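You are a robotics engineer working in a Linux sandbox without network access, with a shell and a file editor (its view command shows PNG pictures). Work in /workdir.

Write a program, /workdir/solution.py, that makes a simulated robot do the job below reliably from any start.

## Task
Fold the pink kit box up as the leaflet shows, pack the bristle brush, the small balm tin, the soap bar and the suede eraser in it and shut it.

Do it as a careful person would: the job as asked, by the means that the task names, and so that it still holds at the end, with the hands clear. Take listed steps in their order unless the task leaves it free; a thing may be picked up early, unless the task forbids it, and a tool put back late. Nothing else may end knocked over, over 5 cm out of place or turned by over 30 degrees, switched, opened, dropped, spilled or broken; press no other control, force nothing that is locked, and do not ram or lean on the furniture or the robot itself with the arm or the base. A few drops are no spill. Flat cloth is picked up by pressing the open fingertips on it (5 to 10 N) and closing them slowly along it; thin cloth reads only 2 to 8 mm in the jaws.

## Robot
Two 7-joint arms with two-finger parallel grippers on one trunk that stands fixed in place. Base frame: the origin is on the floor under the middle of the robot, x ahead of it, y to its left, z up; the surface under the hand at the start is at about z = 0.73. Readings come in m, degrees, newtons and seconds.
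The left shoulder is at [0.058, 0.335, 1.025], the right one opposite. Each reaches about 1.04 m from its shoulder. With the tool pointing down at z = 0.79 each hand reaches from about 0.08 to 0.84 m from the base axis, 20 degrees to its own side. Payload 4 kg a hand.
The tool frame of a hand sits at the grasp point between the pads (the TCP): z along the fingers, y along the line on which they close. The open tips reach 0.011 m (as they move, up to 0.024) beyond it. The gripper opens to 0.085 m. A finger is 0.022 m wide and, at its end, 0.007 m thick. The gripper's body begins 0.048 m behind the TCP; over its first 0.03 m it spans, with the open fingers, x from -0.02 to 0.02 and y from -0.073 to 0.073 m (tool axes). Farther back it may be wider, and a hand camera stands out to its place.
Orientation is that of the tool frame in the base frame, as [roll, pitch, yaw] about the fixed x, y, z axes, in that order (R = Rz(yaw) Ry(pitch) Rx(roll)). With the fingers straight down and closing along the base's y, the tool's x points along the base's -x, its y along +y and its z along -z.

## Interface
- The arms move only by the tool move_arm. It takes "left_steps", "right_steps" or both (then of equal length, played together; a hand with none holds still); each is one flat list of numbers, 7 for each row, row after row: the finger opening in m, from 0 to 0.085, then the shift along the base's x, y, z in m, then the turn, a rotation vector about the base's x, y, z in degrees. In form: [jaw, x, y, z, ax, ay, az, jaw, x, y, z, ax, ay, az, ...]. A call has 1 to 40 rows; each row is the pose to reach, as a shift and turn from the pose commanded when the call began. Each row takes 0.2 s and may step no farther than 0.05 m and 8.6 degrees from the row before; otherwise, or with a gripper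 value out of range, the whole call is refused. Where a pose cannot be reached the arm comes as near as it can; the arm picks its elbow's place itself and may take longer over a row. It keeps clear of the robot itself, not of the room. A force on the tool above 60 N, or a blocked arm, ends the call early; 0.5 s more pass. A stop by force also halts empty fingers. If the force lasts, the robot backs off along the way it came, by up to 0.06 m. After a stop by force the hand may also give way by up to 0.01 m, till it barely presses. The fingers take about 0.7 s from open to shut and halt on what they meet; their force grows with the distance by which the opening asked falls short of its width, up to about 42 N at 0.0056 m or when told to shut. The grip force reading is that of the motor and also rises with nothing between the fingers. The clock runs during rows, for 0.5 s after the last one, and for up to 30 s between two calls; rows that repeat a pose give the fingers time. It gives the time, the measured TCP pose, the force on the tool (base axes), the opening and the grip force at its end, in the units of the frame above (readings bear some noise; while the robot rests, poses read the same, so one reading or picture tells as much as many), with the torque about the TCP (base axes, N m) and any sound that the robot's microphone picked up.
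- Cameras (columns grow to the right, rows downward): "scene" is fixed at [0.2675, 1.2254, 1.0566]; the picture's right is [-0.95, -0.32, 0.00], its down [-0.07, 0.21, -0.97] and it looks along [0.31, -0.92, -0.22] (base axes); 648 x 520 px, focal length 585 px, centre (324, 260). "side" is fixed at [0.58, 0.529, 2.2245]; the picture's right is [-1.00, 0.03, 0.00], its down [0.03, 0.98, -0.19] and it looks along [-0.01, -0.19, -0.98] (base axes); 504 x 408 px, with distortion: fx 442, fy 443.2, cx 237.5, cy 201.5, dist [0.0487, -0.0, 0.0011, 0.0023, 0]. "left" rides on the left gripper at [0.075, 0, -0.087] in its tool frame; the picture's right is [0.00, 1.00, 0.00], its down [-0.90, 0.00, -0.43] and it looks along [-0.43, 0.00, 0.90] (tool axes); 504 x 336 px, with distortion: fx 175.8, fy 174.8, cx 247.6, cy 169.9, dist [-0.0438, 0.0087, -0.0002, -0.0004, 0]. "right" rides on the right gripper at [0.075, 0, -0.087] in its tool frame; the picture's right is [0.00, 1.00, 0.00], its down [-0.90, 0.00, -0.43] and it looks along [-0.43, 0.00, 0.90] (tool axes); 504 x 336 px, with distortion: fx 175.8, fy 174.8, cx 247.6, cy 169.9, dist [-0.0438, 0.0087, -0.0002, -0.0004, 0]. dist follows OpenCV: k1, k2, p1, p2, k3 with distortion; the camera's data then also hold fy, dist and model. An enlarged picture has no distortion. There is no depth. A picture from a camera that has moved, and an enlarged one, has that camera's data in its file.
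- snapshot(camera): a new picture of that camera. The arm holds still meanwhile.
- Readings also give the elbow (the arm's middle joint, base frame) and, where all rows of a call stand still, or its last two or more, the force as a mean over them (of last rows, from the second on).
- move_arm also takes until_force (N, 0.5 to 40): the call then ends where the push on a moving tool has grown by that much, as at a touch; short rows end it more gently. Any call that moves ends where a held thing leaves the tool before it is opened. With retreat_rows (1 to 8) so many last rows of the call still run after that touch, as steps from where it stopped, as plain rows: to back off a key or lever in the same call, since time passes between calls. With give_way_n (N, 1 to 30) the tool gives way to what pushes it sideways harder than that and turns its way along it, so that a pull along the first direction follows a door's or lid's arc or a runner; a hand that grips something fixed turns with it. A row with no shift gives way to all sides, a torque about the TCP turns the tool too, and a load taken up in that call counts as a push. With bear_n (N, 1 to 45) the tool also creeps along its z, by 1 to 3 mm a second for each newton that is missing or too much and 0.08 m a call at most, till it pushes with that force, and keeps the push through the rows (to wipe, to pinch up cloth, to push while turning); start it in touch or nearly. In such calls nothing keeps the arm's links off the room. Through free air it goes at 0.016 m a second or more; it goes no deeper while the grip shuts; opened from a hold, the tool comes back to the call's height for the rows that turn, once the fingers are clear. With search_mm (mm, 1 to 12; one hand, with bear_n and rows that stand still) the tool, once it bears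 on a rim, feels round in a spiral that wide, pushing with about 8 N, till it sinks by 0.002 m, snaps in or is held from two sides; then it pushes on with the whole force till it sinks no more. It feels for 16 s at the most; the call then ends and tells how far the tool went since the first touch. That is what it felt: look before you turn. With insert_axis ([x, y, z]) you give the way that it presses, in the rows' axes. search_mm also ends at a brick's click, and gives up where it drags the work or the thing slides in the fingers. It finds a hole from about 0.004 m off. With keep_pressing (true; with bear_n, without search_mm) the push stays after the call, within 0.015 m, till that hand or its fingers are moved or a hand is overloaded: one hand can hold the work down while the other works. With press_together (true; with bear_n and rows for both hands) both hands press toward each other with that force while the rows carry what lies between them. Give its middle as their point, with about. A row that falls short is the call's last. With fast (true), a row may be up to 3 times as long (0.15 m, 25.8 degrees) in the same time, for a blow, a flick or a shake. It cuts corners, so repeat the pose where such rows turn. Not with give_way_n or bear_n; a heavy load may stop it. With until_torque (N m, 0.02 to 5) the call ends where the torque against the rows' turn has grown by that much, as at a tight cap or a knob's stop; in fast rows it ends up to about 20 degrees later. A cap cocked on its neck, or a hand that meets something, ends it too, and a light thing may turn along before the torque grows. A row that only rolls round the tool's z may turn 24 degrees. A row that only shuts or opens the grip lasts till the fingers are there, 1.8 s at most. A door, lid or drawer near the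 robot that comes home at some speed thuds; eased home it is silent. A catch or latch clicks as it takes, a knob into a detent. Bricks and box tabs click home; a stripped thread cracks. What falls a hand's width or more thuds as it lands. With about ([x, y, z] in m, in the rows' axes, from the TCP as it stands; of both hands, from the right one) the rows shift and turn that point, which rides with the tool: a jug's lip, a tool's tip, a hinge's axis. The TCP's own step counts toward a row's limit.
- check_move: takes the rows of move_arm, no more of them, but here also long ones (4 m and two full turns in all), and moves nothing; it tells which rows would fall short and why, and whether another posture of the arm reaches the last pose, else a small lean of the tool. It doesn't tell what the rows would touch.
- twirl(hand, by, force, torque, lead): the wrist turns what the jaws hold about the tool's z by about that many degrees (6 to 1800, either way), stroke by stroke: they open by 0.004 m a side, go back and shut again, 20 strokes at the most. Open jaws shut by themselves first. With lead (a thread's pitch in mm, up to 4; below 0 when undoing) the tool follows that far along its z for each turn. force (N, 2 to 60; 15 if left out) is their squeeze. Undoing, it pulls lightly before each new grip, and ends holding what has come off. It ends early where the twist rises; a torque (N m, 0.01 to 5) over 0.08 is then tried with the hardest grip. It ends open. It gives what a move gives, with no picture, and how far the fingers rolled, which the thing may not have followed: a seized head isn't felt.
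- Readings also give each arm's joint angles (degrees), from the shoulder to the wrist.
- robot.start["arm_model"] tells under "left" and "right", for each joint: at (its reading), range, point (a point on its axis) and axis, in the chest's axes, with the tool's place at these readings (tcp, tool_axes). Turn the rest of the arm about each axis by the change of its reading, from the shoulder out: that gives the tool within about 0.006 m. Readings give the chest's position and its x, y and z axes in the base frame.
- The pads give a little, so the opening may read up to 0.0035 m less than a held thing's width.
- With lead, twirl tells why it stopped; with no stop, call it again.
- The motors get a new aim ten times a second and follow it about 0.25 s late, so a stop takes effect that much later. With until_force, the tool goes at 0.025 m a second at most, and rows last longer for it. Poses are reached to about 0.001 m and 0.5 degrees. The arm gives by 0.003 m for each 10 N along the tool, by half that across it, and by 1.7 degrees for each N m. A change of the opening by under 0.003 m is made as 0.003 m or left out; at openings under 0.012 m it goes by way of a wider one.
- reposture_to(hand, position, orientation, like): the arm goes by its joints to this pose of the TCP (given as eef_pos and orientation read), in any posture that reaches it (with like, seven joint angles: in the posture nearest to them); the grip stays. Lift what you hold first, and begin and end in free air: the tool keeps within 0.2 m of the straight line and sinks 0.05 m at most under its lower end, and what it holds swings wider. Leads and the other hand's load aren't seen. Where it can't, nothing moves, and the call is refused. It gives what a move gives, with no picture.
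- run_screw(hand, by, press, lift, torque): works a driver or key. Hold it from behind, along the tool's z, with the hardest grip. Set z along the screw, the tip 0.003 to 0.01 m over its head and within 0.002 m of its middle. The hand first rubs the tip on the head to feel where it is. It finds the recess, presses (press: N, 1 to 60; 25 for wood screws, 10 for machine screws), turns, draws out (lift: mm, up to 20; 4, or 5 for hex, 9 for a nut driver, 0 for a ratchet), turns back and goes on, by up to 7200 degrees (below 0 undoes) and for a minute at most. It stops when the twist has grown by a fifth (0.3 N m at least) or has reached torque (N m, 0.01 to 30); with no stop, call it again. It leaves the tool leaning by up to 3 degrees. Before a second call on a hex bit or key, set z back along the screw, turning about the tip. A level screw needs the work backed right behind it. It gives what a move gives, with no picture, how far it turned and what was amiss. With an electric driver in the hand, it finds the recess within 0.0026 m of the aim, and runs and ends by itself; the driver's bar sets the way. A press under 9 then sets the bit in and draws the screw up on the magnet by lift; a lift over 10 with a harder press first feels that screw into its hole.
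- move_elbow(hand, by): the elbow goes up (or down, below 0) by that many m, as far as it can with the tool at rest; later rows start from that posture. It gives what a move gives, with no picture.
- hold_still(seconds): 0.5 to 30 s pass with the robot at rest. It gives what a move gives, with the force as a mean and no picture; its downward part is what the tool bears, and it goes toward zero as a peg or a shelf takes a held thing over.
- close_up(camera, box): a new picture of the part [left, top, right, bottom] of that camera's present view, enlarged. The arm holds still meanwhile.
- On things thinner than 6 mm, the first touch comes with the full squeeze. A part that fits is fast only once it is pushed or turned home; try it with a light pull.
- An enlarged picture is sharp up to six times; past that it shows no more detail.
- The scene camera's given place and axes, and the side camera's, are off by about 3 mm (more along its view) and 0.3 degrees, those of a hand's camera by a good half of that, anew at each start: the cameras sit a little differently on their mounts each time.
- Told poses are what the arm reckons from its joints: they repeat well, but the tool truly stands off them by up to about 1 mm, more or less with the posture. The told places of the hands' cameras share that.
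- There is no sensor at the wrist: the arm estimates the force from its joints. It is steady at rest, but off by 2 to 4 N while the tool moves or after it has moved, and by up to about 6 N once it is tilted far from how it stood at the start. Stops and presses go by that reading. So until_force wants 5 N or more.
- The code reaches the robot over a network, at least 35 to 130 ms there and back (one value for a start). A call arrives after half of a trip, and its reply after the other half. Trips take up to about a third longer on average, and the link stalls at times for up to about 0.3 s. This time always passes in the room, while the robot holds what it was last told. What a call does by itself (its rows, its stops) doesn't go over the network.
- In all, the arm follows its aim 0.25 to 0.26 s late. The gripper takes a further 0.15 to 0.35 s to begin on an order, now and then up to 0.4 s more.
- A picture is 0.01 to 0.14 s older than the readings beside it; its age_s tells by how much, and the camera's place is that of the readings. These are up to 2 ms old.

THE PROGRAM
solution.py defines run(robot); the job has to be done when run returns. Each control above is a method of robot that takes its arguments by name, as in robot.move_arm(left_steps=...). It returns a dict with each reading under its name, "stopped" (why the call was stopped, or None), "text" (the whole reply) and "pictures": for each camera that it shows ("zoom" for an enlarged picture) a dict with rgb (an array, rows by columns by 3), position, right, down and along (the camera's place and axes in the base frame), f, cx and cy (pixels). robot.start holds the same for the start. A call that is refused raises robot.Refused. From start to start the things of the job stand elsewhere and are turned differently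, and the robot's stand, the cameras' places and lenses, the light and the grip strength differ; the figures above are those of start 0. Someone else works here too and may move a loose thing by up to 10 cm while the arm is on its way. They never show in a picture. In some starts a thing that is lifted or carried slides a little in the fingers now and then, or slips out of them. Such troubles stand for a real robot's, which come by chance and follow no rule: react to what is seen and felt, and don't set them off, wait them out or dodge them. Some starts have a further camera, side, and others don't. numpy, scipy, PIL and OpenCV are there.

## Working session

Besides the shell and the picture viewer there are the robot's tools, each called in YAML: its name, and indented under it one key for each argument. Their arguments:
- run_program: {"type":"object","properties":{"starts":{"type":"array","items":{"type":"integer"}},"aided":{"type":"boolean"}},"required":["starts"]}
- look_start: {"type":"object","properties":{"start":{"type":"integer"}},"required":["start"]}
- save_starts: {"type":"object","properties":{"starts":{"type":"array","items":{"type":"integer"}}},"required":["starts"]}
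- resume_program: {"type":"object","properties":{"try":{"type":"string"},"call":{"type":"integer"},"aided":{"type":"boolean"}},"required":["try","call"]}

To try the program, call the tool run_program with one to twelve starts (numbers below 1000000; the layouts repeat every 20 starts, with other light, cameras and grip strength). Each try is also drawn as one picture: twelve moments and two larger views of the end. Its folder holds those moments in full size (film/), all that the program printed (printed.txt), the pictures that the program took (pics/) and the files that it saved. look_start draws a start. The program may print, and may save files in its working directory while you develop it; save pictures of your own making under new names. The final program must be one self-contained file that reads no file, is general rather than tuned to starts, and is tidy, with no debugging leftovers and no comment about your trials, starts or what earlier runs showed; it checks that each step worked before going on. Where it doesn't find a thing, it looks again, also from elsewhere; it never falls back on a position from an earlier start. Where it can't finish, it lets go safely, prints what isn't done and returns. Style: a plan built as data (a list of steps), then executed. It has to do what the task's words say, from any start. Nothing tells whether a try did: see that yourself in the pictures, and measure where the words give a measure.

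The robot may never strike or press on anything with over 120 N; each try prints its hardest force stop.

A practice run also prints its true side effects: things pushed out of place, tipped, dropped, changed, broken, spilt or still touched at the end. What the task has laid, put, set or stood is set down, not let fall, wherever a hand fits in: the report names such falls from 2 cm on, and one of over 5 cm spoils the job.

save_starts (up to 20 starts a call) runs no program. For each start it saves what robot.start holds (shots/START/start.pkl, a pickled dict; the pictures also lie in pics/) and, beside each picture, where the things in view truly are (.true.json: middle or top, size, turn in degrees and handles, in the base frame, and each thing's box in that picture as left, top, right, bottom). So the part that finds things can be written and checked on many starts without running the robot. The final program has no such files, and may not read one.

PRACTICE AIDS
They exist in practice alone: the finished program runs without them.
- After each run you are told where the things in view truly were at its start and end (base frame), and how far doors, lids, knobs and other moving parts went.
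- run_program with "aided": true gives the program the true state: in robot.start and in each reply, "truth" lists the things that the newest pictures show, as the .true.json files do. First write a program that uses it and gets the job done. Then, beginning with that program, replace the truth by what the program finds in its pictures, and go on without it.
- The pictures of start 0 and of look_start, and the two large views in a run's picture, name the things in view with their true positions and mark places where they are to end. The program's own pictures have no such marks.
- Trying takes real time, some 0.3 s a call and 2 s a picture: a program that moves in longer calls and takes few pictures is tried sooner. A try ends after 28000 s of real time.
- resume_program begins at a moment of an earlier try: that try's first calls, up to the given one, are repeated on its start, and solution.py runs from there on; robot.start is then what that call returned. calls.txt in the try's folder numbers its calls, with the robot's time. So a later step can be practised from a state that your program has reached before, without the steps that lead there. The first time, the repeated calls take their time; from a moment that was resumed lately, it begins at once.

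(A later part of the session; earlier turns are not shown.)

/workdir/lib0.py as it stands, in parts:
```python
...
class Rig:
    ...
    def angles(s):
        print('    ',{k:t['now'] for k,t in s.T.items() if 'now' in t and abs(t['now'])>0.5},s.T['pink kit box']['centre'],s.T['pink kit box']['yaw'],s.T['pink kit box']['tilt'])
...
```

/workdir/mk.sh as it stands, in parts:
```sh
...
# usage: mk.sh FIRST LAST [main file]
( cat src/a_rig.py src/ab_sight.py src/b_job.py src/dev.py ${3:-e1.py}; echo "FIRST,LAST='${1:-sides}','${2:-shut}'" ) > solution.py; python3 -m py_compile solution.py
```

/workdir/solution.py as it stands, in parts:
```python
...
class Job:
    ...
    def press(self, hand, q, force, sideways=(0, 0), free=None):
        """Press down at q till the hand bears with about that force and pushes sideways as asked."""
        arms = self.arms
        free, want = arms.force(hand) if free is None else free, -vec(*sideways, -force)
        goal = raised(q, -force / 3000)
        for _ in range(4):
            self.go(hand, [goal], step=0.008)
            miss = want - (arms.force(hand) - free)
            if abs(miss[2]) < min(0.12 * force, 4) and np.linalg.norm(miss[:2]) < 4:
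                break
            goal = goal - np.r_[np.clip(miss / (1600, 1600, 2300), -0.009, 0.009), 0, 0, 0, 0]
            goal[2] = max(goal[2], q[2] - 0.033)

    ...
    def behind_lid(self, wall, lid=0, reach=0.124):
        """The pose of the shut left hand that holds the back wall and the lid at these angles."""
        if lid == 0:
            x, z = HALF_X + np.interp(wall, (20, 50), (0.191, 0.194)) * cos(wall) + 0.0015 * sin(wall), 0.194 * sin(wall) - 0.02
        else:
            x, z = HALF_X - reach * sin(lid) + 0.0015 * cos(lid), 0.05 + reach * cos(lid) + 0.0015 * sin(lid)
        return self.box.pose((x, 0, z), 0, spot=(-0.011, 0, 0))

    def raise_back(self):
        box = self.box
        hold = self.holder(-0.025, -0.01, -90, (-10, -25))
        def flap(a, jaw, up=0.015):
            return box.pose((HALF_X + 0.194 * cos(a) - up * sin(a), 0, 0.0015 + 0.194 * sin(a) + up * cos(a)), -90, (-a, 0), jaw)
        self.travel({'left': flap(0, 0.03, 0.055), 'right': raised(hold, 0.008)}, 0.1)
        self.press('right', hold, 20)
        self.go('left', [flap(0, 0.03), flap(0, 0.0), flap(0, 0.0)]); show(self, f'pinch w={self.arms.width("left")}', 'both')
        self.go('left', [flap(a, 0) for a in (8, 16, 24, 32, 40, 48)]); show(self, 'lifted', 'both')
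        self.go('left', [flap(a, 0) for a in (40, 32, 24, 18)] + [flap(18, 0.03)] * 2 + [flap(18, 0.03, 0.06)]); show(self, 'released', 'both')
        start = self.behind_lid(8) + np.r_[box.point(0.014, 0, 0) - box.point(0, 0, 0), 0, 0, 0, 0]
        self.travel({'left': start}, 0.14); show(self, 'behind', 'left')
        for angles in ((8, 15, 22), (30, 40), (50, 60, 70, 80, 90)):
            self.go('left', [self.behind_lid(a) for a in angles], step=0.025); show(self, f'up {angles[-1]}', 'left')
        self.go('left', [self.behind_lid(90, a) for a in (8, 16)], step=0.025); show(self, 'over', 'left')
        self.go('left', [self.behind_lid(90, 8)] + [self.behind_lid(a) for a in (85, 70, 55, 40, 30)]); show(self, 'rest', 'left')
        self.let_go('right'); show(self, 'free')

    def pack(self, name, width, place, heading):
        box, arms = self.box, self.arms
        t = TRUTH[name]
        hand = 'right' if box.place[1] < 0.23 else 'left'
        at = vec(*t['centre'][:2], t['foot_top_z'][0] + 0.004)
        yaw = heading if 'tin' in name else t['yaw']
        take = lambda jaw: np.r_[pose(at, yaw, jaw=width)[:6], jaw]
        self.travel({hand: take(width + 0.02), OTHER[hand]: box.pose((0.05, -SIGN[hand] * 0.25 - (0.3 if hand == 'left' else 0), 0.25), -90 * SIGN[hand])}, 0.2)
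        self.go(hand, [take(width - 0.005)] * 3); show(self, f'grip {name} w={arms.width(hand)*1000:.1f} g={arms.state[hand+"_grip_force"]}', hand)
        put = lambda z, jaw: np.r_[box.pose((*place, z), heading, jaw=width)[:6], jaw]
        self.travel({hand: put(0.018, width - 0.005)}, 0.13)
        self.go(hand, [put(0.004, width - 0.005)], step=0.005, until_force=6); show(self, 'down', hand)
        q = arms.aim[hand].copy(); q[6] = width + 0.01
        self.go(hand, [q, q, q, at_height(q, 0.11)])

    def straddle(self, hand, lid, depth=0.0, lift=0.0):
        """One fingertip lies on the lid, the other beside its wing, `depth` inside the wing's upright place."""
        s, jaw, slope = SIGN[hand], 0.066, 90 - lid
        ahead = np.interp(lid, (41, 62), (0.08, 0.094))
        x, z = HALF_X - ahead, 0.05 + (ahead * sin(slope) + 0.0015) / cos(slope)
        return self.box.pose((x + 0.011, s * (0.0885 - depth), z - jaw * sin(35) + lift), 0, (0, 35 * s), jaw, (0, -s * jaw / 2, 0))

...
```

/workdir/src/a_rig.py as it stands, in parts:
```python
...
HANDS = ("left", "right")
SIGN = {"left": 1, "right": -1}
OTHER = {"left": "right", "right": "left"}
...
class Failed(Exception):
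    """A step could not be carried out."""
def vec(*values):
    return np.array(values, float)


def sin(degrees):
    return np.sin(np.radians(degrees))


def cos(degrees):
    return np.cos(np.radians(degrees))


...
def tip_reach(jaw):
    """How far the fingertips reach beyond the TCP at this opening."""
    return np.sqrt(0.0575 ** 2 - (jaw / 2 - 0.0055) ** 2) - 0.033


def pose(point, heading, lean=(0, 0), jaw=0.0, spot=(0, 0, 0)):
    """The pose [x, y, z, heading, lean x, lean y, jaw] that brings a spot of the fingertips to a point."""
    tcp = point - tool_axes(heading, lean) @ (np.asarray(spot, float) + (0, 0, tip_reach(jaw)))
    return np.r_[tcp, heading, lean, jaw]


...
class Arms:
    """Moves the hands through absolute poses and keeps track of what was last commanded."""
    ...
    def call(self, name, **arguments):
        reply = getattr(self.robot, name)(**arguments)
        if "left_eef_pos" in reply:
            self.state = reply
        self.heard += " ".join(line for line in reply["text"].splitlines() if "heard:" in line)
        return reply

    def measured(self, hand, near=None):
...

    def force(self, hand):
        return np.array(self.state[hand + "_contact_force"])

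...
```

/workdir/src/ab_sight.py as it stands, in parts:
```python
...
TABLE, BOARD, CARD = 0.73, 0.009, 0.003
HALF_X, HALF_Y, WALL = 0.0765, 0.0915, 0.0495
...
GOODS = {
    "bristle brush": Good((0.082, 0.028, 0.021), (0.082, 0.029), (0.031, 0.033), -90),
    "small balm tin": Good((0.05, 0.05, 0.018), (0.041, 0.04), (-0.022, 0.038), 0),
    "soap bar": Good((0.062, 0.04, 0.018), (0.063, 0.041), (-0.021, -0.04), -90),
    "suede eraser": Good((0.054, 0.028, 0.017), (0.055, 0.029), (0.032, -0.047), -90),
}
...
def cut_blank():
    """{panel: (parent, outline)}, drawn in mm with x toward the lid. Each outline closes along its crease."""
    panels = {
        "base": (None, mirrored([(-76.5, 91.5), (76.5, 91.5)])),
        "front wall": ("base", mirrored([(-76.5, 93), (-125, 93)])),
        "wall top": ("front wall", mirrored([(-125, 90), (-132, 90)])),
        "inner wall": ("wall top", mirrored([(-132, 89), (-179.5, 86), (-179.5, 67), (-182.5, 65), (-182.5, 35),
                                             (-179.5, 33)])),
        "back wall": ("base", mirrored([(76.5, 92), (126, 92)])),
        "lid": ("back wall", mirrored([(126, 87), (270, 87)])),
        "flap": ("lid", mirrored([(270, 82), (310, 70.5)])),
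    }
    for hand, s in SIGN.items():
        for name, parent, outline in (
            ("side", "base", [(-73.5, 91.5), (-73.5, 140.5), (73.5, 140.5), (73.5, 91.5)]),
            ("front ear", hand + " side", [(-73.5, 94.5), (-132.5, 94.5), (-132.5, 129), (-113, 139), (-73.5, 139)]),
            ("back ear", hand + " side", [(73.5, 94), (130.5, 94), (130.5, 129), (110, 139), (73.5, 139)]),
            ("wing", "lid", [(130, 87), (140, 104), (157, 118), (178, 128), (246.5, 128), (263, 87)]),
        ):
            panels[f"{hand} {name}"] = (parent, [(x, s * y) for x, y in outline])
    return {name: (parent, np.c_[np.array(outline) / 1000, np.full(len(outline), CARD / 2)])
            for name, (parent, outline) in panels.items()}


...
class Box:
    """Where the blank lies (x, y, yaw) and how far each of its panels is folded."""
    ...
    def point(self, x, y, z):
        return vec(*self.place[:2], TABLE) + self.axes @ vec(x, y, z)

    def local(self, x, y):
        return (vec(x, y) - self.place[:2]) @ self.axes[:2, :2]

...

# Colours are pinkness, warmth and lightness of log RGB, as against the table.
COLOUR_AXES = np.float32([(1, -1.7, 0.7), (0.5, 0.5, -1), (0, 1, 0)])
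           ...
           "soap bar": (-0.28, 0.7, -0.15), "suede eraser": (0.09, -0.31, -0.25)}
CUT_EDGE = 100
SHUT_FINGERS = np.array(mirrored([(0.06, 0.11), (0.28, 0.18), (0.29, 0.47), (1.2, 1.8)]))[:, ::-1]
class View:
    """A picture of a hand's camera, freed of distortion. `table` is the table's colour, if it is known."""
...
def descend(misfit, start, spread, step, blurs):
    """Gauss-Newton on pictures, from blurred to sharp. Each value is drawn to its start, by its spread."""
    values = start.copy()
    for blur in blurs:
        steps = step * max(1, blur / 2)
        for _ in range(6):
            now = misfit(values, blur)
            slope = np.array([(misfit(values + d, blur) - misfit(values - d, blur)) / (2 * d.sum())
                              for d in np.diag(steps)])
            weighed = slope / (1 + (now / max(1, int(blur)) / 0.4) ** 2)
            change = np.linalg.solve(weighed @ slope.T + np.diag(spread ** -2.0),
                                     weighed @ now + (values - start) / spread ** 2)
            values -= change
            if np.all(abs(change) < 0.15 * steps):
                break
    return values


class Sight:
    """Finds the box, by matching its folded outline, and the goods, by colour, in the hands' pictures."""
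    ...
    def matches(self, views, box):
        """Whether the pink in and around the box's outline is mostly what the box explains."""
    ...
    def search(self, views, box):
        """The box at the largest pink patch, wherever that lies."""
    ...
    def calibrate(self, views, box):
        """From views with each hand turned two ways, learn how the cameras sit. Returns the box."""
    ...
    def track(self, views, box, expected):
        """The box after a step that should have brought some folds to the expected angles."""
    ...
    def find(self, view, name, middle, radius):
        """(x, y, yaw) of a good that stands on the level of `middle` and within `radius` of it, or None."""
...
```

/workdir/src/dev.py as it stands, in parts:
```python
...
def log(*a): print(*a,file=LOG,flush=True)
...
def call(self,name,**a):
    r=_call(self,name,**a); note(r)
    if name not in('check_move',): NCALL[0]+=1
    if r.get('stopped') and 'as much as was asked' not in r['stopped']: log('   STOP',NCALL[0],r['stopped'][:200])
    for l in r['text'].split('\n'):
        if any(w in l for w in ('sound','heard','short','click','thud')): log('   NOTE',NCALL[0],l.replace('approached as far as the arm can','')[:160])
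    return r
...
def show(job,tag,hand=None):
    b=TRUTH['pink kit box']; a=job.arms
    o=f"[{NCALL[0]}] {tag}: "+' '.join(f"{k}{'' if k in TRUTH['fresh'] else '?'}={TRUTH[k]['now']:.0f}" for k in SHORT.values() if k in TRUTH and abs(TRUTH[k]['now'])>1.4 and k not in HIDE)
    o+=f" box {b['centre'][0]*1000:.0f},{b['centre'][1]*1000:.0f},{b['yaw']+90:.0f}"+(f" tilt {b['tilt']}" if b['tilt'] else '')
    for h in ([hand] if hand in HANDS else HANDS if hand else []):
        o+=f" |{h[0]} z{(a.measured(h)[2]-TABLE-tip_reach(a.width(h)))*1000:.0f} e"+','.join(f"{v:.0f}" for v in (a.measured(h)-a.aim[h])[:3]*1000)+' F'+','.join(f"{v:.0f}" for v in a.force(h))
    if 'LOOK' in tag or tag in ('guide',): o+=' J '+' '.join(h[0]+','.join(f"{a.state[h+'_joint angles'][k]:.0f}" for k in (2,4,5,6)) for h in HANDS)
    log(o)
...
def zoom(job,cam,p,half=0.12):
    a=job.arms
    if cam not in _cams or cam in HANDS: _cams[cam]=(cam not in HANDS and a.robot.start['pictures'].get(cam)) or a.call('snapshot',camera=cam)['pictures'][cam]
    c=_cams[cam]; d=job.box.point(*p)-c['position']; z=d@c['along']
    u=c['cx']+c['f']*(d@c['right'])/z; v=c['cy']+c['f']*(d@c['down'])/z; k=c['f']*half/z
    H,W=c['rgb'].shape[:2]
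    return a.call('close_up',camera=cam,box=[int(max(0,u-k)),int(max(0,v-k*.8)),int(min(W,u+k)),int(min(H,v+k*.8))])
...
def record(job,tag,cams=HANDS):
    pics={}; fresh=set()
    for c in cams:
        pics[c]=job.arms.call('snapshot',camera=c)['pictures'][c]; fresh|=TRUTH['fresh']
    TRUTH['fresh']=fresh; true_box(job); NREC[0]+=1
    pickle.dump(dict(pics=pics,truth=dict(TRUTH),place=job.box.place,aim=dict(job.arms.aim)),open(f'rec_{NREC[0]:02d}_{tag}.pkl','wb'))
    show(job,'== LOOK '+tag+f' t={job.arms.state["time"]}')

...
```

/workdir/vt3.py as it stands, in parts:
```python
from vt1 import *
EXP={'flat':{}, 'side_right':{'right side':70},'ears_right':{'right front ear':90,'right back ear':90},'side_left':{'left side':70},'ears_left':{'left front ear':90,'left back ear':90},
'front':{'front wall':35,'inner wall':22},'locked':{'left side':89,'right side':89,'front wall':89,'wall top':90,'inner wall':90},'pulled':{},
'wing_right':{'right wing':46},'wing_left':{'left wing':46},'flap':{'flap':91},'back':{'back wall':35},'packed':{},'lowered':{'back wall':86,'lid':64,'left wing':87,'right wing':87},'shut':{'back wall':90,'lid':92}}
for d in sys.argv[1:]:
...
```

```bash
cd /workdir && python3 - <<'E'
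s=open('src/ab_sight.py').read()
a=s.index('# Colours are'); b=s.index('CUT_EDGE = 100')
s=s[:a]+'''# Colours are the pinkness and the warmth of log RGB, as against the table; shade hardly changes them.
COLOUR_AXES = np.float32([(1, -1.7, 0.7), (0.5, 0.5, -1)])
COLOUR_SPREAD = np.float32([0.05, 0.09])
COLOURS = {"table": (0, 0), "board": (-0.02, 0.33), "card": (0.37, 0.18), "bristle brush": (0.15, 0.29),
           "small balm tin": (-0.26, 0.08), "soap bar": (-0.27, 0.66), "suede eraser": (0.09, -0.31)}
'''+s[b:]
open('src/ab_sight.py','w').write(s)
E
cat > src/b_job.py <<'E'


# ---------------------------------------------------------------- the work

def raised(q, by):
    return q + vec(0, 0, by, 0, 0, 0, 0)


def at_height(q, z):
    return np.r_[q[:2], TABLE + z, q[3:]]


def opened(q, jaw):
    return np.r_[q[:6], jaw]


def toward(degrees):
    return vec(cos(degrees), sin(degrees))


def metres(*points):
    return np.array(points) / 1000


class Job:
    """The robot at the box. Points are in the box's axes: x toward the lid, y to the left, z up from the table."""

    def __init__(self, robot):
        self.arms, self.sight = Arms(robot), Sight()
        self.box, self.table, self.views = None, {}, []
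        self.attempt, self.load = 0, None

    # ---- moving

    def move(self, paths, **options):
        """Run {hand: [pose, ...]}. Tells whether a touch that was asked for ended it."""
        stopped = self.arms.move(paths, carrying=bool(self.load), **options)
        if stopped and "as much as was asked" not in stopped:
            raise Failed(stopped)
        return bool(stopped)

    def go(self, hand, path, **options):
        return self.move({hand: path}, **options)

    def travel(self, goals, height=0.12):
        """Up, across and down to {hand: pose}."""
        over = lambda q: at_height(q, max(height, q[2] - TABLE))
        self.move({hand: [over(self.arms.aim[hand]), over(goal), goal] for hand, goal in goals.items()})

    def press(self, hand, q, force, sideways=(0, 0), free=None):
        """Press down at q till the hand bears with about that force and pushes sideways as asked."""
        free = self.arms.force(hand) if free is None else free
        goal = raised(q, -force / 3000)
        for _ in range(4):
            self.go(hand, [goal], step=0.008)
            miss = -vec(*sideways, -force) - (self.arms.force(hand) - free)
            if abs(miss[2]) < min(0.12 * force, 4) and np.linalg.norm(miss[:2]) < 4:
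                break
            goal = goal - np.r_[np.clip(miss / (1600, 1600, 2300), -0.009, 0.009), 0, 0, 0, 0]
            goal[2] = max(goal[2], q[2] - 0.033)

    def holder(self, x, y, heading, lean):
        """The pose of shut fingers that hold the flat card down."""
        return self.box.pose((x, y, CARD + 0.011 * sin(np.hypot(*lean))), heading, lean)

    def side_holder(self, hand, x, y):
        """The pose in which the other hand holds the card, leaning away from this hand's side."""
        s = SIGN[hand]
        return self.holder(x, -y * s, -90 * s, (0, -25 * s))

    def let_go(self, hand, by=0.01):
        q = np.r_[self.arms.measured(hand)[:3], self.arms.aim[hand][3:]]
        self.go(hand, [q, raised(q, by)], step=0.015)

    def back_off(self):
        """Set down what is carried, let go of the card and lift both hands."""
        arms, load, self.load = self.arms, self.load, None
        for hand in HANDS:
            q = opened(arms.measured(hand), arms.aim[hand][6])
            if arms.holds(hand):
                if hand == load:
                    arms.move({hand: [at_height(q, 0.02)]}, step=0.005, until_force=6)
                    q = arms.aim[hand]
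                q = opened(q, min(0.085, arms.width(hand) + (0.012 if hand == load else 0.05)))
            arms.move({hand: [q, q, q, at_height(q, max(0.2, q[2] - TABLE))]}, step=0.02)

    # ---- looking

    def view(self, hand, table=None):
        return View(hand, self.arms.call("snapshot", camera=hand)["pictures"][hand], table)

    def view_from_sides(self, box):
        self.travel({hand: box.pose((0.05, 0.09 * s, 0.212), 90 * s, (0, 15 * s)) for hand, s in SIGN.items()}, 0.235)
        self.views = [self.view(hand) for hand in HANDS]
        self.table = {view.hand: view.table for view in self.views}
        return self.views

    def find_blank(self):
        """Find the flat blank from the front, then calibrate both cameras on it from the sides as well."""
        headings = {hand: 180 * np.sign(self.arms.aim[hand][3]) for hand in HANDS}

        def view_from_front(box):
            self.travel({hand: box.pose((0, 0.085 * s, 0.2), headings[hand]) for hand, s in SIGN.items()}, 0.22)
            return [self.view(hand) for hand in HANDS]

        for place in ((0.48, 0.12, 0), (0.48, -0.12, 0), (0.38, 0.25, 0), (0.58, 0, 0)):
            views = view_from_front(Box(place))
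            box = self.sight.search(views, Box(place))
            if self.sight.matches(views, box):
                break
        else:
            raise Failed("the flat box is nowhere to be seen")
        if abs(box.place[2]) > 25:
            raise Failed("the box lies turned too far for the arms to fold it")
        views = view_from_front(box)
        self.travel({hand: box.pose((0.05, 0.17 * s, 0.212), headings[hand]) for hand, s in SIGN.items()})
        self.travel({hand: box.pose((0.05, 0.17 * s, 0.212), 90 * s) for hand, s in SIGN.items()})
        self.box = self.sight.calibrate(views + self.view_from_sides(box), box)

    def look(self, expected):
        """Bring the box's place and the folds that were worked on up to date."""
        for _ in range(3):
            views = self.view_from_sides(self.box)
            box = self.sight.track(views, self.box, expected)
            if not self.sight.matches(views, box):
                box = self.sight.track(views, self.sight.search(views, self.box), expected)
            if self.sight.matches(views, box):
                shift, self.box = np.linalg.norm(box.place[:2] - self.box.place[:2]), box
                if shift < 0.03:
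                    return
        raise Failed("the box can't be made out")

    # ---- folding

    def lift_edge(self, hand, hinge, out, length, heading, hold, angle, lean=(0, 0)):
        """Prise a flat panel off the table: push its edge toward the crease and drag it up by friction.

        The panel reaches `length` from `hinge` in the direction `out`, and the other hand holds the card at `hold`.
        Returns the fingertip's pose by distance from the crease and height, and how far the arm gave.
        """
        box, arms, force = self.box, self.arms, 28
        ahead, shift = box.axes[:2, :2] @ toward(out), vec(0, 0)

        def tip(r, z):
            return box.pose((*(hinge + (r + shift[0]) * toward(out)), z + shift[1]), heading,
                            1.5 * toward(out) + lean, spot=(-0.011 * cos(heading - out), 0, 0))

        outside = length + 0.008
        self.travel({hand: tip(outside, 0.02), OTHER[hand]: raised(hold, 0.008)})
        self.press(OTHER[hand], hold, 42, 9 * ahead)
        self.go(hand, [tip(outside, 0.005), tip(outside, -0.002), tip(outside, -0.002)])
        shift[1] = arms.measured(hand)[2] - tip(length, 0)[2]
        if shift[1] > 0.005:
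            raise Failed("the finger did not get down to the table")
        r = length - force / 2100
        self.go(hand, [tip(outside, -0.001), tip(r, -0.001)], step=0.005)
        for _ in range(3):
            push = arms.force(hand)[:2] @ ahead
            if push > force - 2:
                break
            r -= min(0.009, (force - push) / 1400)
            self.go(hand, [tip(r, -0.001)], step=0.005)
        lag = (arms.measured(hand) - arms.aim[hand])[:2] @ ahead
        show(self, f'edge lag={lag*1000:.1f} shift={(r + lag - length)*1000:.1f},{shift[1]*1000:.1f}', 'both')  #dev
        if abs(r + lag - length) < 0.008:
            shift[0] = r + lag - length
        self.go(hand, [tip((length - lag) * cos(a), (length - 0.008) * sin(a)) for a in np.linspace(0, angle, 7)[1:]])
        self.go(hand, [tip(outside, (length - 0.012) * sin(angle))], step=0.012)
        show(self, 'flip', hand)  #dev
        return tip, lag

    def flip(self, hand, hinge, out, length, hold, depth):
        """Raise a flat panel and crease it to `depth` degrees, since card springs back by almost half."""
        tip, lag = self.lift_edge(hand, hinge, out, length, out, hold, 38)
        outside, r = length + 0.008, length - 0.0085
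        self.go(hand, [tip(outside, 0.005), tip(outside, 0), tip(outside, 0), tip(length, 0), tip(length - lag / 2, 0)])
        up = [tip((length - lag * share) * cos(a), r * sin(a))
              for a, share in ((12, 0.5), (24, 0.4), (36, 0.25), (50, 0.1), (65, 0))]
        over = [tip(r * cos(a) + CARD / 2 * sin(a), r * sin(a) + CARD / 2 * (1 - cos(a)))
                for a in [*np.arange(80, depth - 4, 14), depth, depth]]
        self.go(hand, up + over)
        show(self, 'over', hand)  #dev
        self.go(hand, over[-3::-1] + [tip(0.035, 0.04)])

    def raise_side(self, hand):
        self.flip(hand, vec(0, SIGN[hand] * HALF_Y), 90 * SIGN[hand], WALL, self.side_holder(hand, 0, 0.03), 141)
        self.let_go(OTHER[hand])

    def fold_ears(self, hand):
        """Sweep each ear round its crease on the leaning side wall, then nudge that wall up again."""
        s, box, hold = SIGN[hand], self.box, self.side_holder(hand, 0, 0.03)

        def tip(end, a, r=0.045):
            wall = HALF_Y + np.interp(a, (0, 60, 120), (0.0073, 0.0052, 0.0073))
            return box.pose((end * (0.0735 + r * cos(a) + 0.011 * sin(a)), s * (wall - r * sin(a) + 0.014 * cos(a)),
                             0.027 + 0.012 * max(0, sin(a))), 90 * s)

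        self.travel({OTHER[hand]: raised(hold, 0.008), hand: box.pose((-0.115, s * 0.14, 0.08), 90 * s)})
        self.press(OTHER[hand], hold, 18)
        for end, ear in ((-1, "front ear"), (1, "back ear")):
            if box.angle[f"{hand} {ear}"] > 82:
                continue
            self.travel({hand: tip(end, -35)}, 0.09)
            sweep = [tip(end, a) for a in np.linspace(-15, 183, 12)]
            self.go(hand, sweep + sweep[-1:])
            show(self, 'ear', hand)  #dev
            self.go(hand, sweep[-2:3:-1] + [tip(end, 45)])
            self.go(hand, [tip(end, a) for a in (60, 80, 100, 110, 100, 90, 80, 70, 55)] + [raised(tip(end, 55), 0.05)])
            show(self, 'rest')  #dev
        beside = lambda y: box.pose((0, s * y, 0.028), 90 * s, spot=(-0.011, 0, 0))
        self.travel({hand: beside(0.14)}, 0.09)
        self.go(hand, [beside(0.0935), beside(0.0935), beside(0.125)], step=0.015)
        self.let_go(OTHER[hand])

    def lift_front(self):
        """Prise up the front's far edge and push the whole front up against the ears once, to crease it."""
        hold = self.holder(0.015, -0.01, 0, (12, 18))
        tip, _ = self.lift_edge("right", vec(-0.1285, -0.01), 180, 0.051, 0, hold, 48, (0, -12))
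        for points, step in (([(-190, 5), (-190, 0), (-190, 0), (-176, 0), (-172, 10), (-162, 28), (-145, 48)], 0.015),
                             ([(-122, 65), (-101, 76), (-84, 80), (-67, 80)], 0.015),
                             ([(-100, 84), (-160, 100)], 0.025)):
            self.go("right", [tip(-0.1285 - x, z) for x, z in metres(*points)], step=step)
            show(self, 'front', 'right')  #dev
        self.let_go("left")

    def stand_sides(self):
        """Set the right side upright; the open left hand then keeps both up by pressing on the back ears."""
        box = self.box
        around = lambda y, z, jaw: box.pose((-0.035, y, z), 180, jaw=jaw)
        on_ears = lambda y, z: box.pose((0.075, y, z), 0, jaw=0.085)
        self.travel({"right": around(-0.104, 0.07, 0.05), "left": on_ears(0.014, 0.075)}, 0.13)
        self.go("right", [around(*q) for q in metres((-104, 8, 50), (-98, 7, 28), (-93.5, 6, 14), (-91.5, 5, 6))],
                step=0.02)
        self.go("left", [on_ears(*q) for q in metres((14, 58), (7, 50), (0, 44))], step=0.008)
        self.press("left", on_ears(0, 0.044), 20)
        show(self, 'ears', 'left')  #dev
        self.go("right", [around(-HALF_Y, 0.006, 0.025), around(-HALF_Y, 0.07, 0.025), box.pose((-0.08, -0.13, 0.13), 180)])
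        show(self, 'off')  #dev

    def lock_front(self):
        """Roll the front wall over the ears, squeeze it flat and press its tabs into their slots."""
        box, arms = self.box, self.arms

        def fingers(*spans, times=1):
            """The right hand's poses, each given by its near and far fingertip's x and their height in mm."""
            return [box.pose(((near + far) / 2, -0.035, z + 0.0035), 90, (0, -18), far - near)
                    for near, far, z in metres(*spans) for _ in range(times)]

        shut = lambda *points: fingers(*[(x, x, z) for x, z in points])
        on_top = lambda z: box.pose((-0.072, 0.055, z), 90, (0, 22))
        self.stand_sides()
        self.travel({"right": shut((-185, 35))[0]}, 0.13)
        if box.angle["inner wall"] < 42:
            self.go("right", shut((-150, 42), (-122, 58), (-101, 65), (-81, 67)), step=0.015)
        else:
            self.go("right", shut((-120, 30), (-87, 36), (-87, 67), (-81, 67)), step=0.012)
        show(self, 'wall up', 'both')  #dev
        self.go("right", shut((-67, 59), (-63, 53), (-60, 48), (-57, 42), (-57, 38)), step=0.012)
        show(self, 'crease', 'both')  #dev
        self.go("right", shut((-55, 64)) + fingers((-110, -50, 64), times=2) + fingers((-110, -41, 60)))
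        self.go("right", fingers((-105, -39, 45), (-78, -38, 42), (-78, -38, 34), (-78, -43, 26), (-78, -52, 19), times=2),
                step=0.012)
        show(self, 'roll', 'both')  #dev
        self.go("right", fingers((-78, -60, 17), (-78, -65, 18), (-78, -65, 18), times=2), step=0.012)
        show(self, f'roll w={arms.width("right")*1000:.1f}', 'both')  #dev
        self.let_go("left", 0.04)
        self.go("right", fingers((-75, -72, 20), times=4), step=0.012)
        show(self, f'squeeze w={arms.width("right")*1000:.1f}', 'right')  #dev
        self.go("left", [box.pose((0.03, 0.07, 0.1), 45, (0, 15)), on_top(0.084), on_top(0.062)])
        free, arms.heard = arms.force("left"), ""
        for _ in range(3):
            self.go("right", fingers((-78, -69, 20), times=3))
            self.press("left", on_top(0.057), 47, free=free)
            show(self, 'lock', 'both')  #dev
            if "click" not in arms.heard:
                self.go("right", fingers((-78, -69, 13), times=2), step=0.004)
                show(self, 'drag', 'both')  #dev
            self.go("right", fingers((-81, -63, 13), times=3))
            show(self, 'home', 'both')  #dev
            if "click" in arms.heard:
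                break
            self.let_go("left", 0.005)
            self.go("right", fingers((-75, -72, 20), times=4), step=0.012)
        self.let_go("left", 0.06)
        self.go("right", fingers((-105, -20, 30), times=3) + fingers((-105, -20, 90)))

    def draw_near(self):
        """Slide the tray toward the robot, so that both hands reach the lid's far end."""
        box, way = self.box, self.box.place[0] - 0.44
        if way > 0.008:
            hook = lambda x, z: box.pose((x, 0, z), 0, jaw=0.085, spot=(-0.011, 0, 0))
            self.travel({"left": hook(-0.05, 0.022), "right": box.pose((-0.1, -0.22, 0.2), -90)})
            self.go("left", [hook(-0.068 - way, 0.022)], step=0.012)
            self.go("left", [hook(-0.055 - way, 0.022), hook(-0.055 - way, 0.08)])
            self.box = Box((*box.point(-way, 0, 0)[:2], box.place[2]), box.angle)

    def fold_wing(self, hand):
        """Crease the lid's wing, and push the back ear well in so that the wing will pass it."""
        s, box = SIGN[hand], self.box
        self.flip(hand, vec(0.21, s * 0.087), 90 * s, 0.041, self.side_holder(hand, 0.2, 0.035), 98)
        sweep = [box.pose((0.0735 + 0.044 * cos(a) + 0.011 * sin(a), s * (HALF_Y - 0.044 * sin(a) + 0.0125 * cos(a)),
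                           0.028), 90 * s) for a in np.linspace(50, 178, 9)]
        self.travel({hand: sweep[0]}, 0.09)
        self.go(hand, sweep + sweep[-1:])
        self.go(hand, sweep[-2:1:-1] + [raised(sweep[1], 0.05)])
        self.let_go(OTHER[hand])

    def fold_flap(self):
        self.flip("left", vec(0.27, 0), 0, 0.0405, self.holder(0.16, -0.01, -90, (-10, -25)), 186)
        self.let_go("right")

    def behind_lid(self, wall, lid=0, reach=0.124):
        """The pose of the shut left hand that holds the back wall and the lid at these angles."""
        if lid == 0:
            x = HALF_X + np.interp(wall, (20, 50), (0.191, 0.194)) * cos(wall) + CARD / 2 * sin(wall)
            z = 0.194 * sin(wall) - 0.02
        else:
            x, z = HALF_X - reach * sin(lid) + CARD / 2 * cos(lid), 0.05 + reach * cos(lid) + CARD / 2 * sin(lid)
        return self.box.pose((x, 0, z), 0, spot=(-0.011, 0, 0))

    def raise_back(self):
        """Lift the lid by its flap, get behind it and push the back wall upright, to crease it."""
        box, hold = self.box, self.holder(-0.025, -0.01, -90, (-10, -25))

        def flap(a, jaw, up=0.015):
            return box.pose((HALF_X + 0.194 * cos(a) - up * sin(a), 0, CARD / 2 + 0.194 * sin(a) + up * cos(a)),
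                            -90, (-a, 0), jaw)

        rest = box.angle["back wall"]
        self.travel({"left": flap(rest, 0.03, 0.055), "right": raised(hold, 0.008)}, 0.1)
        self.press("right", hold, 20)
        self.go("left", [flap(rest, 0.03), flap(rest, 0), flap(rest, 0)])
        show(self, f'pinch w={self.arms.width("left")}', 'both')  #dev
        self.go("left", [flap(a, 0) for a in np.linspace(rest, 48, 7)[1:]])
        self.go("left", [flap(a, 0) for a in (40, 32, 24, 18)] + [flap(18, 0.03)] * 2 + [flap(18, 0.03, 0.06)])
        show(self, 'released', 'both')  #dev
        self.travel({"left": self.behind_lid(8) + np.r_[box.axes[:, 0] * 0.014, 0, 0, 0, 0]}, 0.14)
        self.go("left", [self.behind_lid(a) for a in (8, 15, 22, 30, 40, 50, 60, 70, 80, 90)]
                + [self.behind_lid(90, a) for a in (8, 16)], step=0.025)
        show(self, 'over', 'left')  #dev
        self.go("left", [self.behind_lid(90, 8)] + [self.behind_lid(a) for a in (85, 70, 55, 40, 30)])
        self.let_go("right")

    # ---- packing

    def unpacked(self):
        """The goods that the last look did not show in their places in the box."""
        def in_place(name):
            seen = [self.sight.find(view, name, self.box.point(0, 0, CARD), 0.1) for view in self.views]
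            seen = [self.box.local(*place[:2]) for place in seen if place is not None]
            log(name, [((p - GOODS[name].spot) * 1000).round() for p in seen])  #dev
            return any(np.all(abs(place - GOODS[name].spot) < 0.012) for place in seen)

        return [name for name in GOODS if not in_place(name)]

    def packer(self, y):
        """Travel goals that keep one hand away, and the hand that packs a good which lies at this y."""
        hand = "left" if max(self.box.place[1], y) > 0.23 else "right"
        if hand == "left":
            return hand, {"right": self.box.pose((0.05, -0.6, 0.25), -90)}
        return hand, {"left": self.box.pose((0.05, 0.25, 0.25), 90)}

    def level(self, place):
        """The height of the highest thing that a good at this place may stand on."""
        return CARD if np.all(abs(self.box.local(*place[:2])) < (HALF_X, HALF_Y)) else BOARD

    def seek(self, name):
        """Look for a good beside the box and in it, from one place after another."""
        for x, y, heading in ((0.03, -0.25, -90), (-0.02, -0.04, -90), (0.03, -0.35, -90), (0.02, -0.29, -30),
                              (-0.06, -0.2, -120), (0, 0.12, -90), (0, 0.28, -90)):
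            q = self.box.pose((x, y, 0.15), heading)
            hand, away = self.packer(q[1])
            self.travel({hand: q, **away}, 0.16)
            place = self.sight.find(self.view(hand, self.table[hand]), name, np.r_[q[:2], TABLE + BOARD], 0.22)
            record(self, 'seek', name, place)  #dev
            if place is not None:
                return place
        raise Failed(f"the {name} is nowhere to be seen")

    def hover(self, name, place, jaw):
        """Bring an open hand over a good, and follow the good till it is seen to lie right under the hand."""
        good = GOODS[name]
        hand, away = self.packer(place[1])
        for _ in range(4):
            heading = (place[2] + 180) % 180 - 180 if good.size[0] > good.size[1] else -40 * (self.attempt % 3)
            floor = np.r_[place[:2], TABLE + self.level(place)]
            q = pose(floor + (0, 0, 0.065), heading, jaw=jaw)
            self.travel({hand: q, **away}, 0.09)
            seen = self.sight.find(self.view(hand, self.table[hand]), name, floor, 0.14)
            record(self, 'hover', name, seen)  #dev
            if seen is None:
                break
            shift, place = np.linalg.norm(seen[:2] - place[:2]), seen
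            if shift < 0.008:
                return hand, np.r_[place[:2], q[2:]]
        raise Failed(f"the {name} is no longer where it was seen")

    def pack_one(self, name):
        box, arms, good = self.box, self.arms, GOODS[name]
        width = good.size[1]
        grip, jaw = width - 0.005, width + (0.024, 0.012, 0.008)[self.attempt % 3]
        hand, q = self.hover(name, self.seek(name), jaw)
        tips_at = lambda q, z, jaw: at_height(q, z + tip_reach(jaw))
        self.go(hand, [tips_at(q, 0.014, jaw)] if self.level(q) == CARD else [tips_at(q, 0.036, jaw)], until_force=8) \
            if self.level(q) == CARD else self.go(hand, [tips_at(q, 0.036, jaw)])
        self.go(hand, [tips_at(q, -0.003, jaw)], step=0.005, until_force=6)
        floor = arms.measured(hand)[2] - TABLE - tip_reach(jaw)
        show(self, f'touch {floor*1000:.1f}', hand)  #dev
        if floor > BOARD + 0.005:
            raise Failed(f"a finger met something at the {name}")
        q = tips_at(q, floor + 0.003, width)
        self.go(hand, [q] + [opened(q, grip)] * 3)
        show(self, f'grip {name} w={arms.width(hand)*1000:.1f} g={arms.state[hand+"_grip_force"]}', hand)  #dev
        if not arms.holds(hand) or abs(arms.width(hand) - width) > 0.005:
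            raise Failed(f"the {name} is not in the fingers")
        self.load = hand
        over = lambda x, y, z: opened(box.pose((x, y, z), good.heading, jaw=width), grip)
        path = [over(*good.spot, 0.07), over(*good.spot, 0.02)]
        if box.local(*q[:2])[1] < -0.17:
            path = [tips_at(opened(q, grip), 0.046, width), over(good.spot[0], -0.17, 0.046),
                    over(good.spot[0], -0.15, 0.07)] + path
        else:
            path = [tips_at(opened(q, grip), 0.07, width)] + path
        self.go(hand, path[:-1], step=0.03)
        self.go(hand, [over(*good.spot, 0.002)], step=0.005, until_force=6)
        show(self, 'down', hand)  #dev
        self.load, q = None, opened(arms.aim[hand], width + 0.009)
        self.go(hand, [q, q, q, at_height(q, 0.11)])

    def pack(self):
        """Pack each good that is not in its place yet, with a second try for one that got away."""
        for name in self.unpacked():
            for _ in range(2):
                try:
                    self.pack_one(name)
                    break
                except Failed as reason:
                    print(f"packing the {name}: {reason}")
                    self.back_off()

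    # ---- shutting

    def straddle(self, hand, lid, depth, lift=0.0):
        """One fingertip lies on the lid, the other beside its wing, `depth` inside the wing's upright place."""
        s, jaw, slope = SIGN[hand], 0.066, 90 - lid
        ahead = np.interp(lid, (41, 62), (0.08, 0.094))
        x, z = HALF_X - ahead, 0.05 + (ahead * sin(slope) + CARD / 2) / cos(slope)
        return self.box.pose((x + 0.011, s * (0.0885 - depth), z - jaw * sin(35) + lift), 0, (0, 35 * s), jaw,
                             (0, -s * jaw / 2, 0))

    def shoehorn(self, x, z):
        lean = (-23, -np.clip(100 * (self.box.place[1] - 0.13), 0, 14))
        return self.box.pose((x, -0.04, z), 180, lean, spot=(-0.011, 0, 0))

    def hold_front(self):
        """Lay the right fingers on the front wall: they hold the tray and lead the lid's flap in like a shoehorn."""
        self.travel({"right": self.shoehorn(-0.095, 0.067)})
        self.go("right", [self.shoehorn(-0.059, 0.067)], step=0.02)
        self.press("right", self.shoehorn(-0.059, 0.061), 15)
        show(self, 'guide', 'right')  #dev

    def lower_lid(self):
        """Swing the lid over; both hands then squeeze its wings in and lower them between the sides."""
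        box = self.box
        self.hold_front()
        self.travel({"left": self.behind_lid(28) + vec(0.008, 0, 0, 0, 0, 0, 0)}, 0.22)
        self.go("left", [self.behind_lid(a) for a in (32, 40, 50, 60, 70, 80, 90)]
                + [self.behind_lid(90, a) for a in (10, 20, 30, 38, 44, 41)], step=0.025)
        show(self, 'up', 'both')  #dev
        self.let_go("right")
        self.go("right", [box.pose((-0.1, -0.16, 0.1), 90, (-10, -25)), self.straddle("right", 41, -0.075, 0.01),
                          self.straddle("right", 41, -0.035, 0.006), self.straddle("right", 41, -0.035)])
        self.go("left", [raised(self.arms.aim["left"], 0.02), self.straddle("left", 41, -0.035, 0.04),
                         self.straddle("left", 41, -0.035)])
        for stage in ((41, 0), (41, 0.006), (48, 0.006), (54, 0.006), (54, -0.015), (54, -0.015, 0.04)):
            self.move({hand: [self.straddle(hand, *stage)] for hand in HANDS}, step=0.01)
            show(self, f'straddle {stage}', 'both')  #dev

    def shut_lid(self):
        """Push the lid down, its flap sliding along the right fingers into the box, and press it home."""
        on_lid = lambda a: self.behind_lid(90, a, 0.095)
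        self.hold_front()
        self.travel({"left": on_lid(55)}, 0.16)
        for a in (64, 69, 74, 79):
            self.go("left", [on_lid(a)], step=0.015)
            show(self, f'lid {a}', 'both')  #dev
        self.go("right", [self.shoehorn(-0.085, 0.07), self.box.pose((-0.11, -0.1, 0.1), 180, (-5, -15))])
        for a in (84, 88, 92, 95):
            if self.go("left", [on_lid(a)], step=0.015, until_force=15):
                break
        show(self, f'lid {a}', 'left')  #dev
        self.let_go("left", 0.1)


# ---------------------------------------------------------------- the plan

# folds: {panel: (least, usual, most)}, the angles at which the card has to rest afterwards
Step = namedtuple("Step", "what action arguments folds packs", defaults=((), {}, False))
LEANING, SQUARE, EAR, WING = (48, 70, 100), (80, 89, 100), (80, 90, 112), (33, 46, 75)

PLAN = [
    *[Step(f"raise the {hand} side", Job.raise_side, (hand,), {f"{hand} side": LEANING}) for hand in HANDS[::-1]],
    *[Step(f"fold the {hand} ears in", Job.fold_ears, (hand,),
           {f"{hand} front ear": EAR, f"{hand} back ear": EAR, f"{hand} side": LEANING}) for hand in HANDS[::-1]],
    Step("lift the front wall", Job.lift_front, (), {"front wall": (20, 35, 95), "inner wall": (-5, 22, 70)}),
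    Step("roll the front wall over the ears and lock it", Job.lock_front, (),
         {"front wall": SQUARE, "wall top": (65, 90, 115), "inner wall": (65, 90, 115),
          "left side": SQUARE, "right side": SQUARE}),
    Step("draw the tray within reach", Job.draw_near),
    *[Step(f"fold the lid's {hand} wing", Job.fold_wing, (hand,), {f"{hand} wing": WING, f"{hand} back ear": EAR})
      for hand in HANDS[::-1]],
    Step("fold the lid's flap", Job.fold_flap, (), {"flap": (78, 91, 115)}),
    Step("raise the back wall", Job.raise_back, (), {"back wall": (26, 35, 60)}),
    Step("pack the brush, the tin, the soap and the eraser", Job.pack, packs=True),
    Step("lower the lid with its wings inside", Job.lower_lid, (),
         {"back wall": (72, 85, 100), "lid": (50, 64, 100), "left wing": (70, 87, 115), "right wing": (70, 87, 115)}),
    Step("shut the lid with its flap tucked in", Job.shut_lid, (),
         {"back wall": (84, 90, 100), "lid": (86, 92, 105), "flap": (65, 91, 125)}),
]
ATTEMPTS = 4


def carry_out(job, step):
    """Do a step and look at the outcome; do it again till the outcome is right."""
    for job.attempt in range(ATTEMPTS):
        try:
            step.action(job, *step.arguments)
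        except Failed as reason:
            print(f"{step.what}: {reason}")
            job.back_off()
        job.look({name: usual for name, (_, usual, _) in step.folds.items()})
        record(job, step.action.__name__, *step.arguments)  #dev
        amiss = [f"the {name} stands at {job.box.angle[name]:.0f} degrees"
                 for name, (least, _, most) in step.folds.items() if not least <= job.box.angle[name] <= most]
        if step.packs:
            amiss += [f"the {name} is not in its place" for name in job.unpacked()]
        if not amiss:
            return
        print(f"{step.what}: {', '.join(amiss)}")
    raise Failed(", ".join(amiss))


def run(robot):
    job, left = Job(robot), list(PLAN)
    try:
        left = begin(job, left)  #dev
        if job.box is None:  #dev
          job.find_blank()
        record(job, 'flat')  #dev
        while left:
            carry_out(job, left[0])
            left.pop(0)
        print("The box is folded, packed and shut.")
    except (Failed, robot.Refused) as reason:
        job.back_off()
        print(f"Stopped: {reason}. Not done: {'; '.join(step.what for step in left)}.")
E
python3 - <<'E'
s=open('/workdir/src/b_job.py').read()
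s=s.replace('''        self.go(hand, [tips_at(q, 0.014, jaw)] if self.level(q) == CARD else [tips_at(q, 0.036, jaw)], until_force=8) \\
            if self.level(q) == CARD else self.go(hand, [tips_at(q, 0.036, jaw)])
        self.go(hand, [tips_at(q, -0.003, jaw)], step=0.005, until_force=6)
''','''        self.go(hand, [tips_at(q, -0.003, jaw)], step=0.005, until_force=6)
''')
s=s.replace('''        path = [over(*good.spot, 0.07), over(*good.spot, 0.02)]
        if box.local(*q[:2])[1] < -0.17:
            path = [tips_at(opened(q, grip), 0.046, width), over(good.spot[0], -0.17, 0.046),
                    over(good.spot[0], -0.15, 0.07)] + path
        else:
            path = [tips_at(opened(q, grip), 0.07, width)] + path
        self.go(hand, path[:-1], step=0.03)
''','''        lifted = lambda z: tips_at(opened(q, grip), z, width)
        if box.local(*q[:2])[1] < -0.17:
            path = [lifted(0.046), over(good.spot[0], -0.17, 0.046), over(good.spot[0], -0.15, 0.07)]
        else:
            path = [lifted(0.07)]
        self.go(hand, path + [over(*good.spot, 0.07)], step=0.03)
''')
open('/workdir/src/b_job.py','w').write(s)
s=open('/workdir/src/a_rig.py').read()
s=s.replace('''    def force(self, hand):''','''    def holds(self, hand):
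        """Whether something keeps the fingers from closing as far as they were told."""
        return self.width(hand) > self.aim[hand][6] + 0.0015 and self.state[hand + "_grip_force"] > 6

    def force(self, hand):''')
open('/workdir/src/a_rig.py','w').write(s)
E
grep -h "as much as" -r runs/050_start2/ --include=*.txt | head -3
```

```text
(no output)
```

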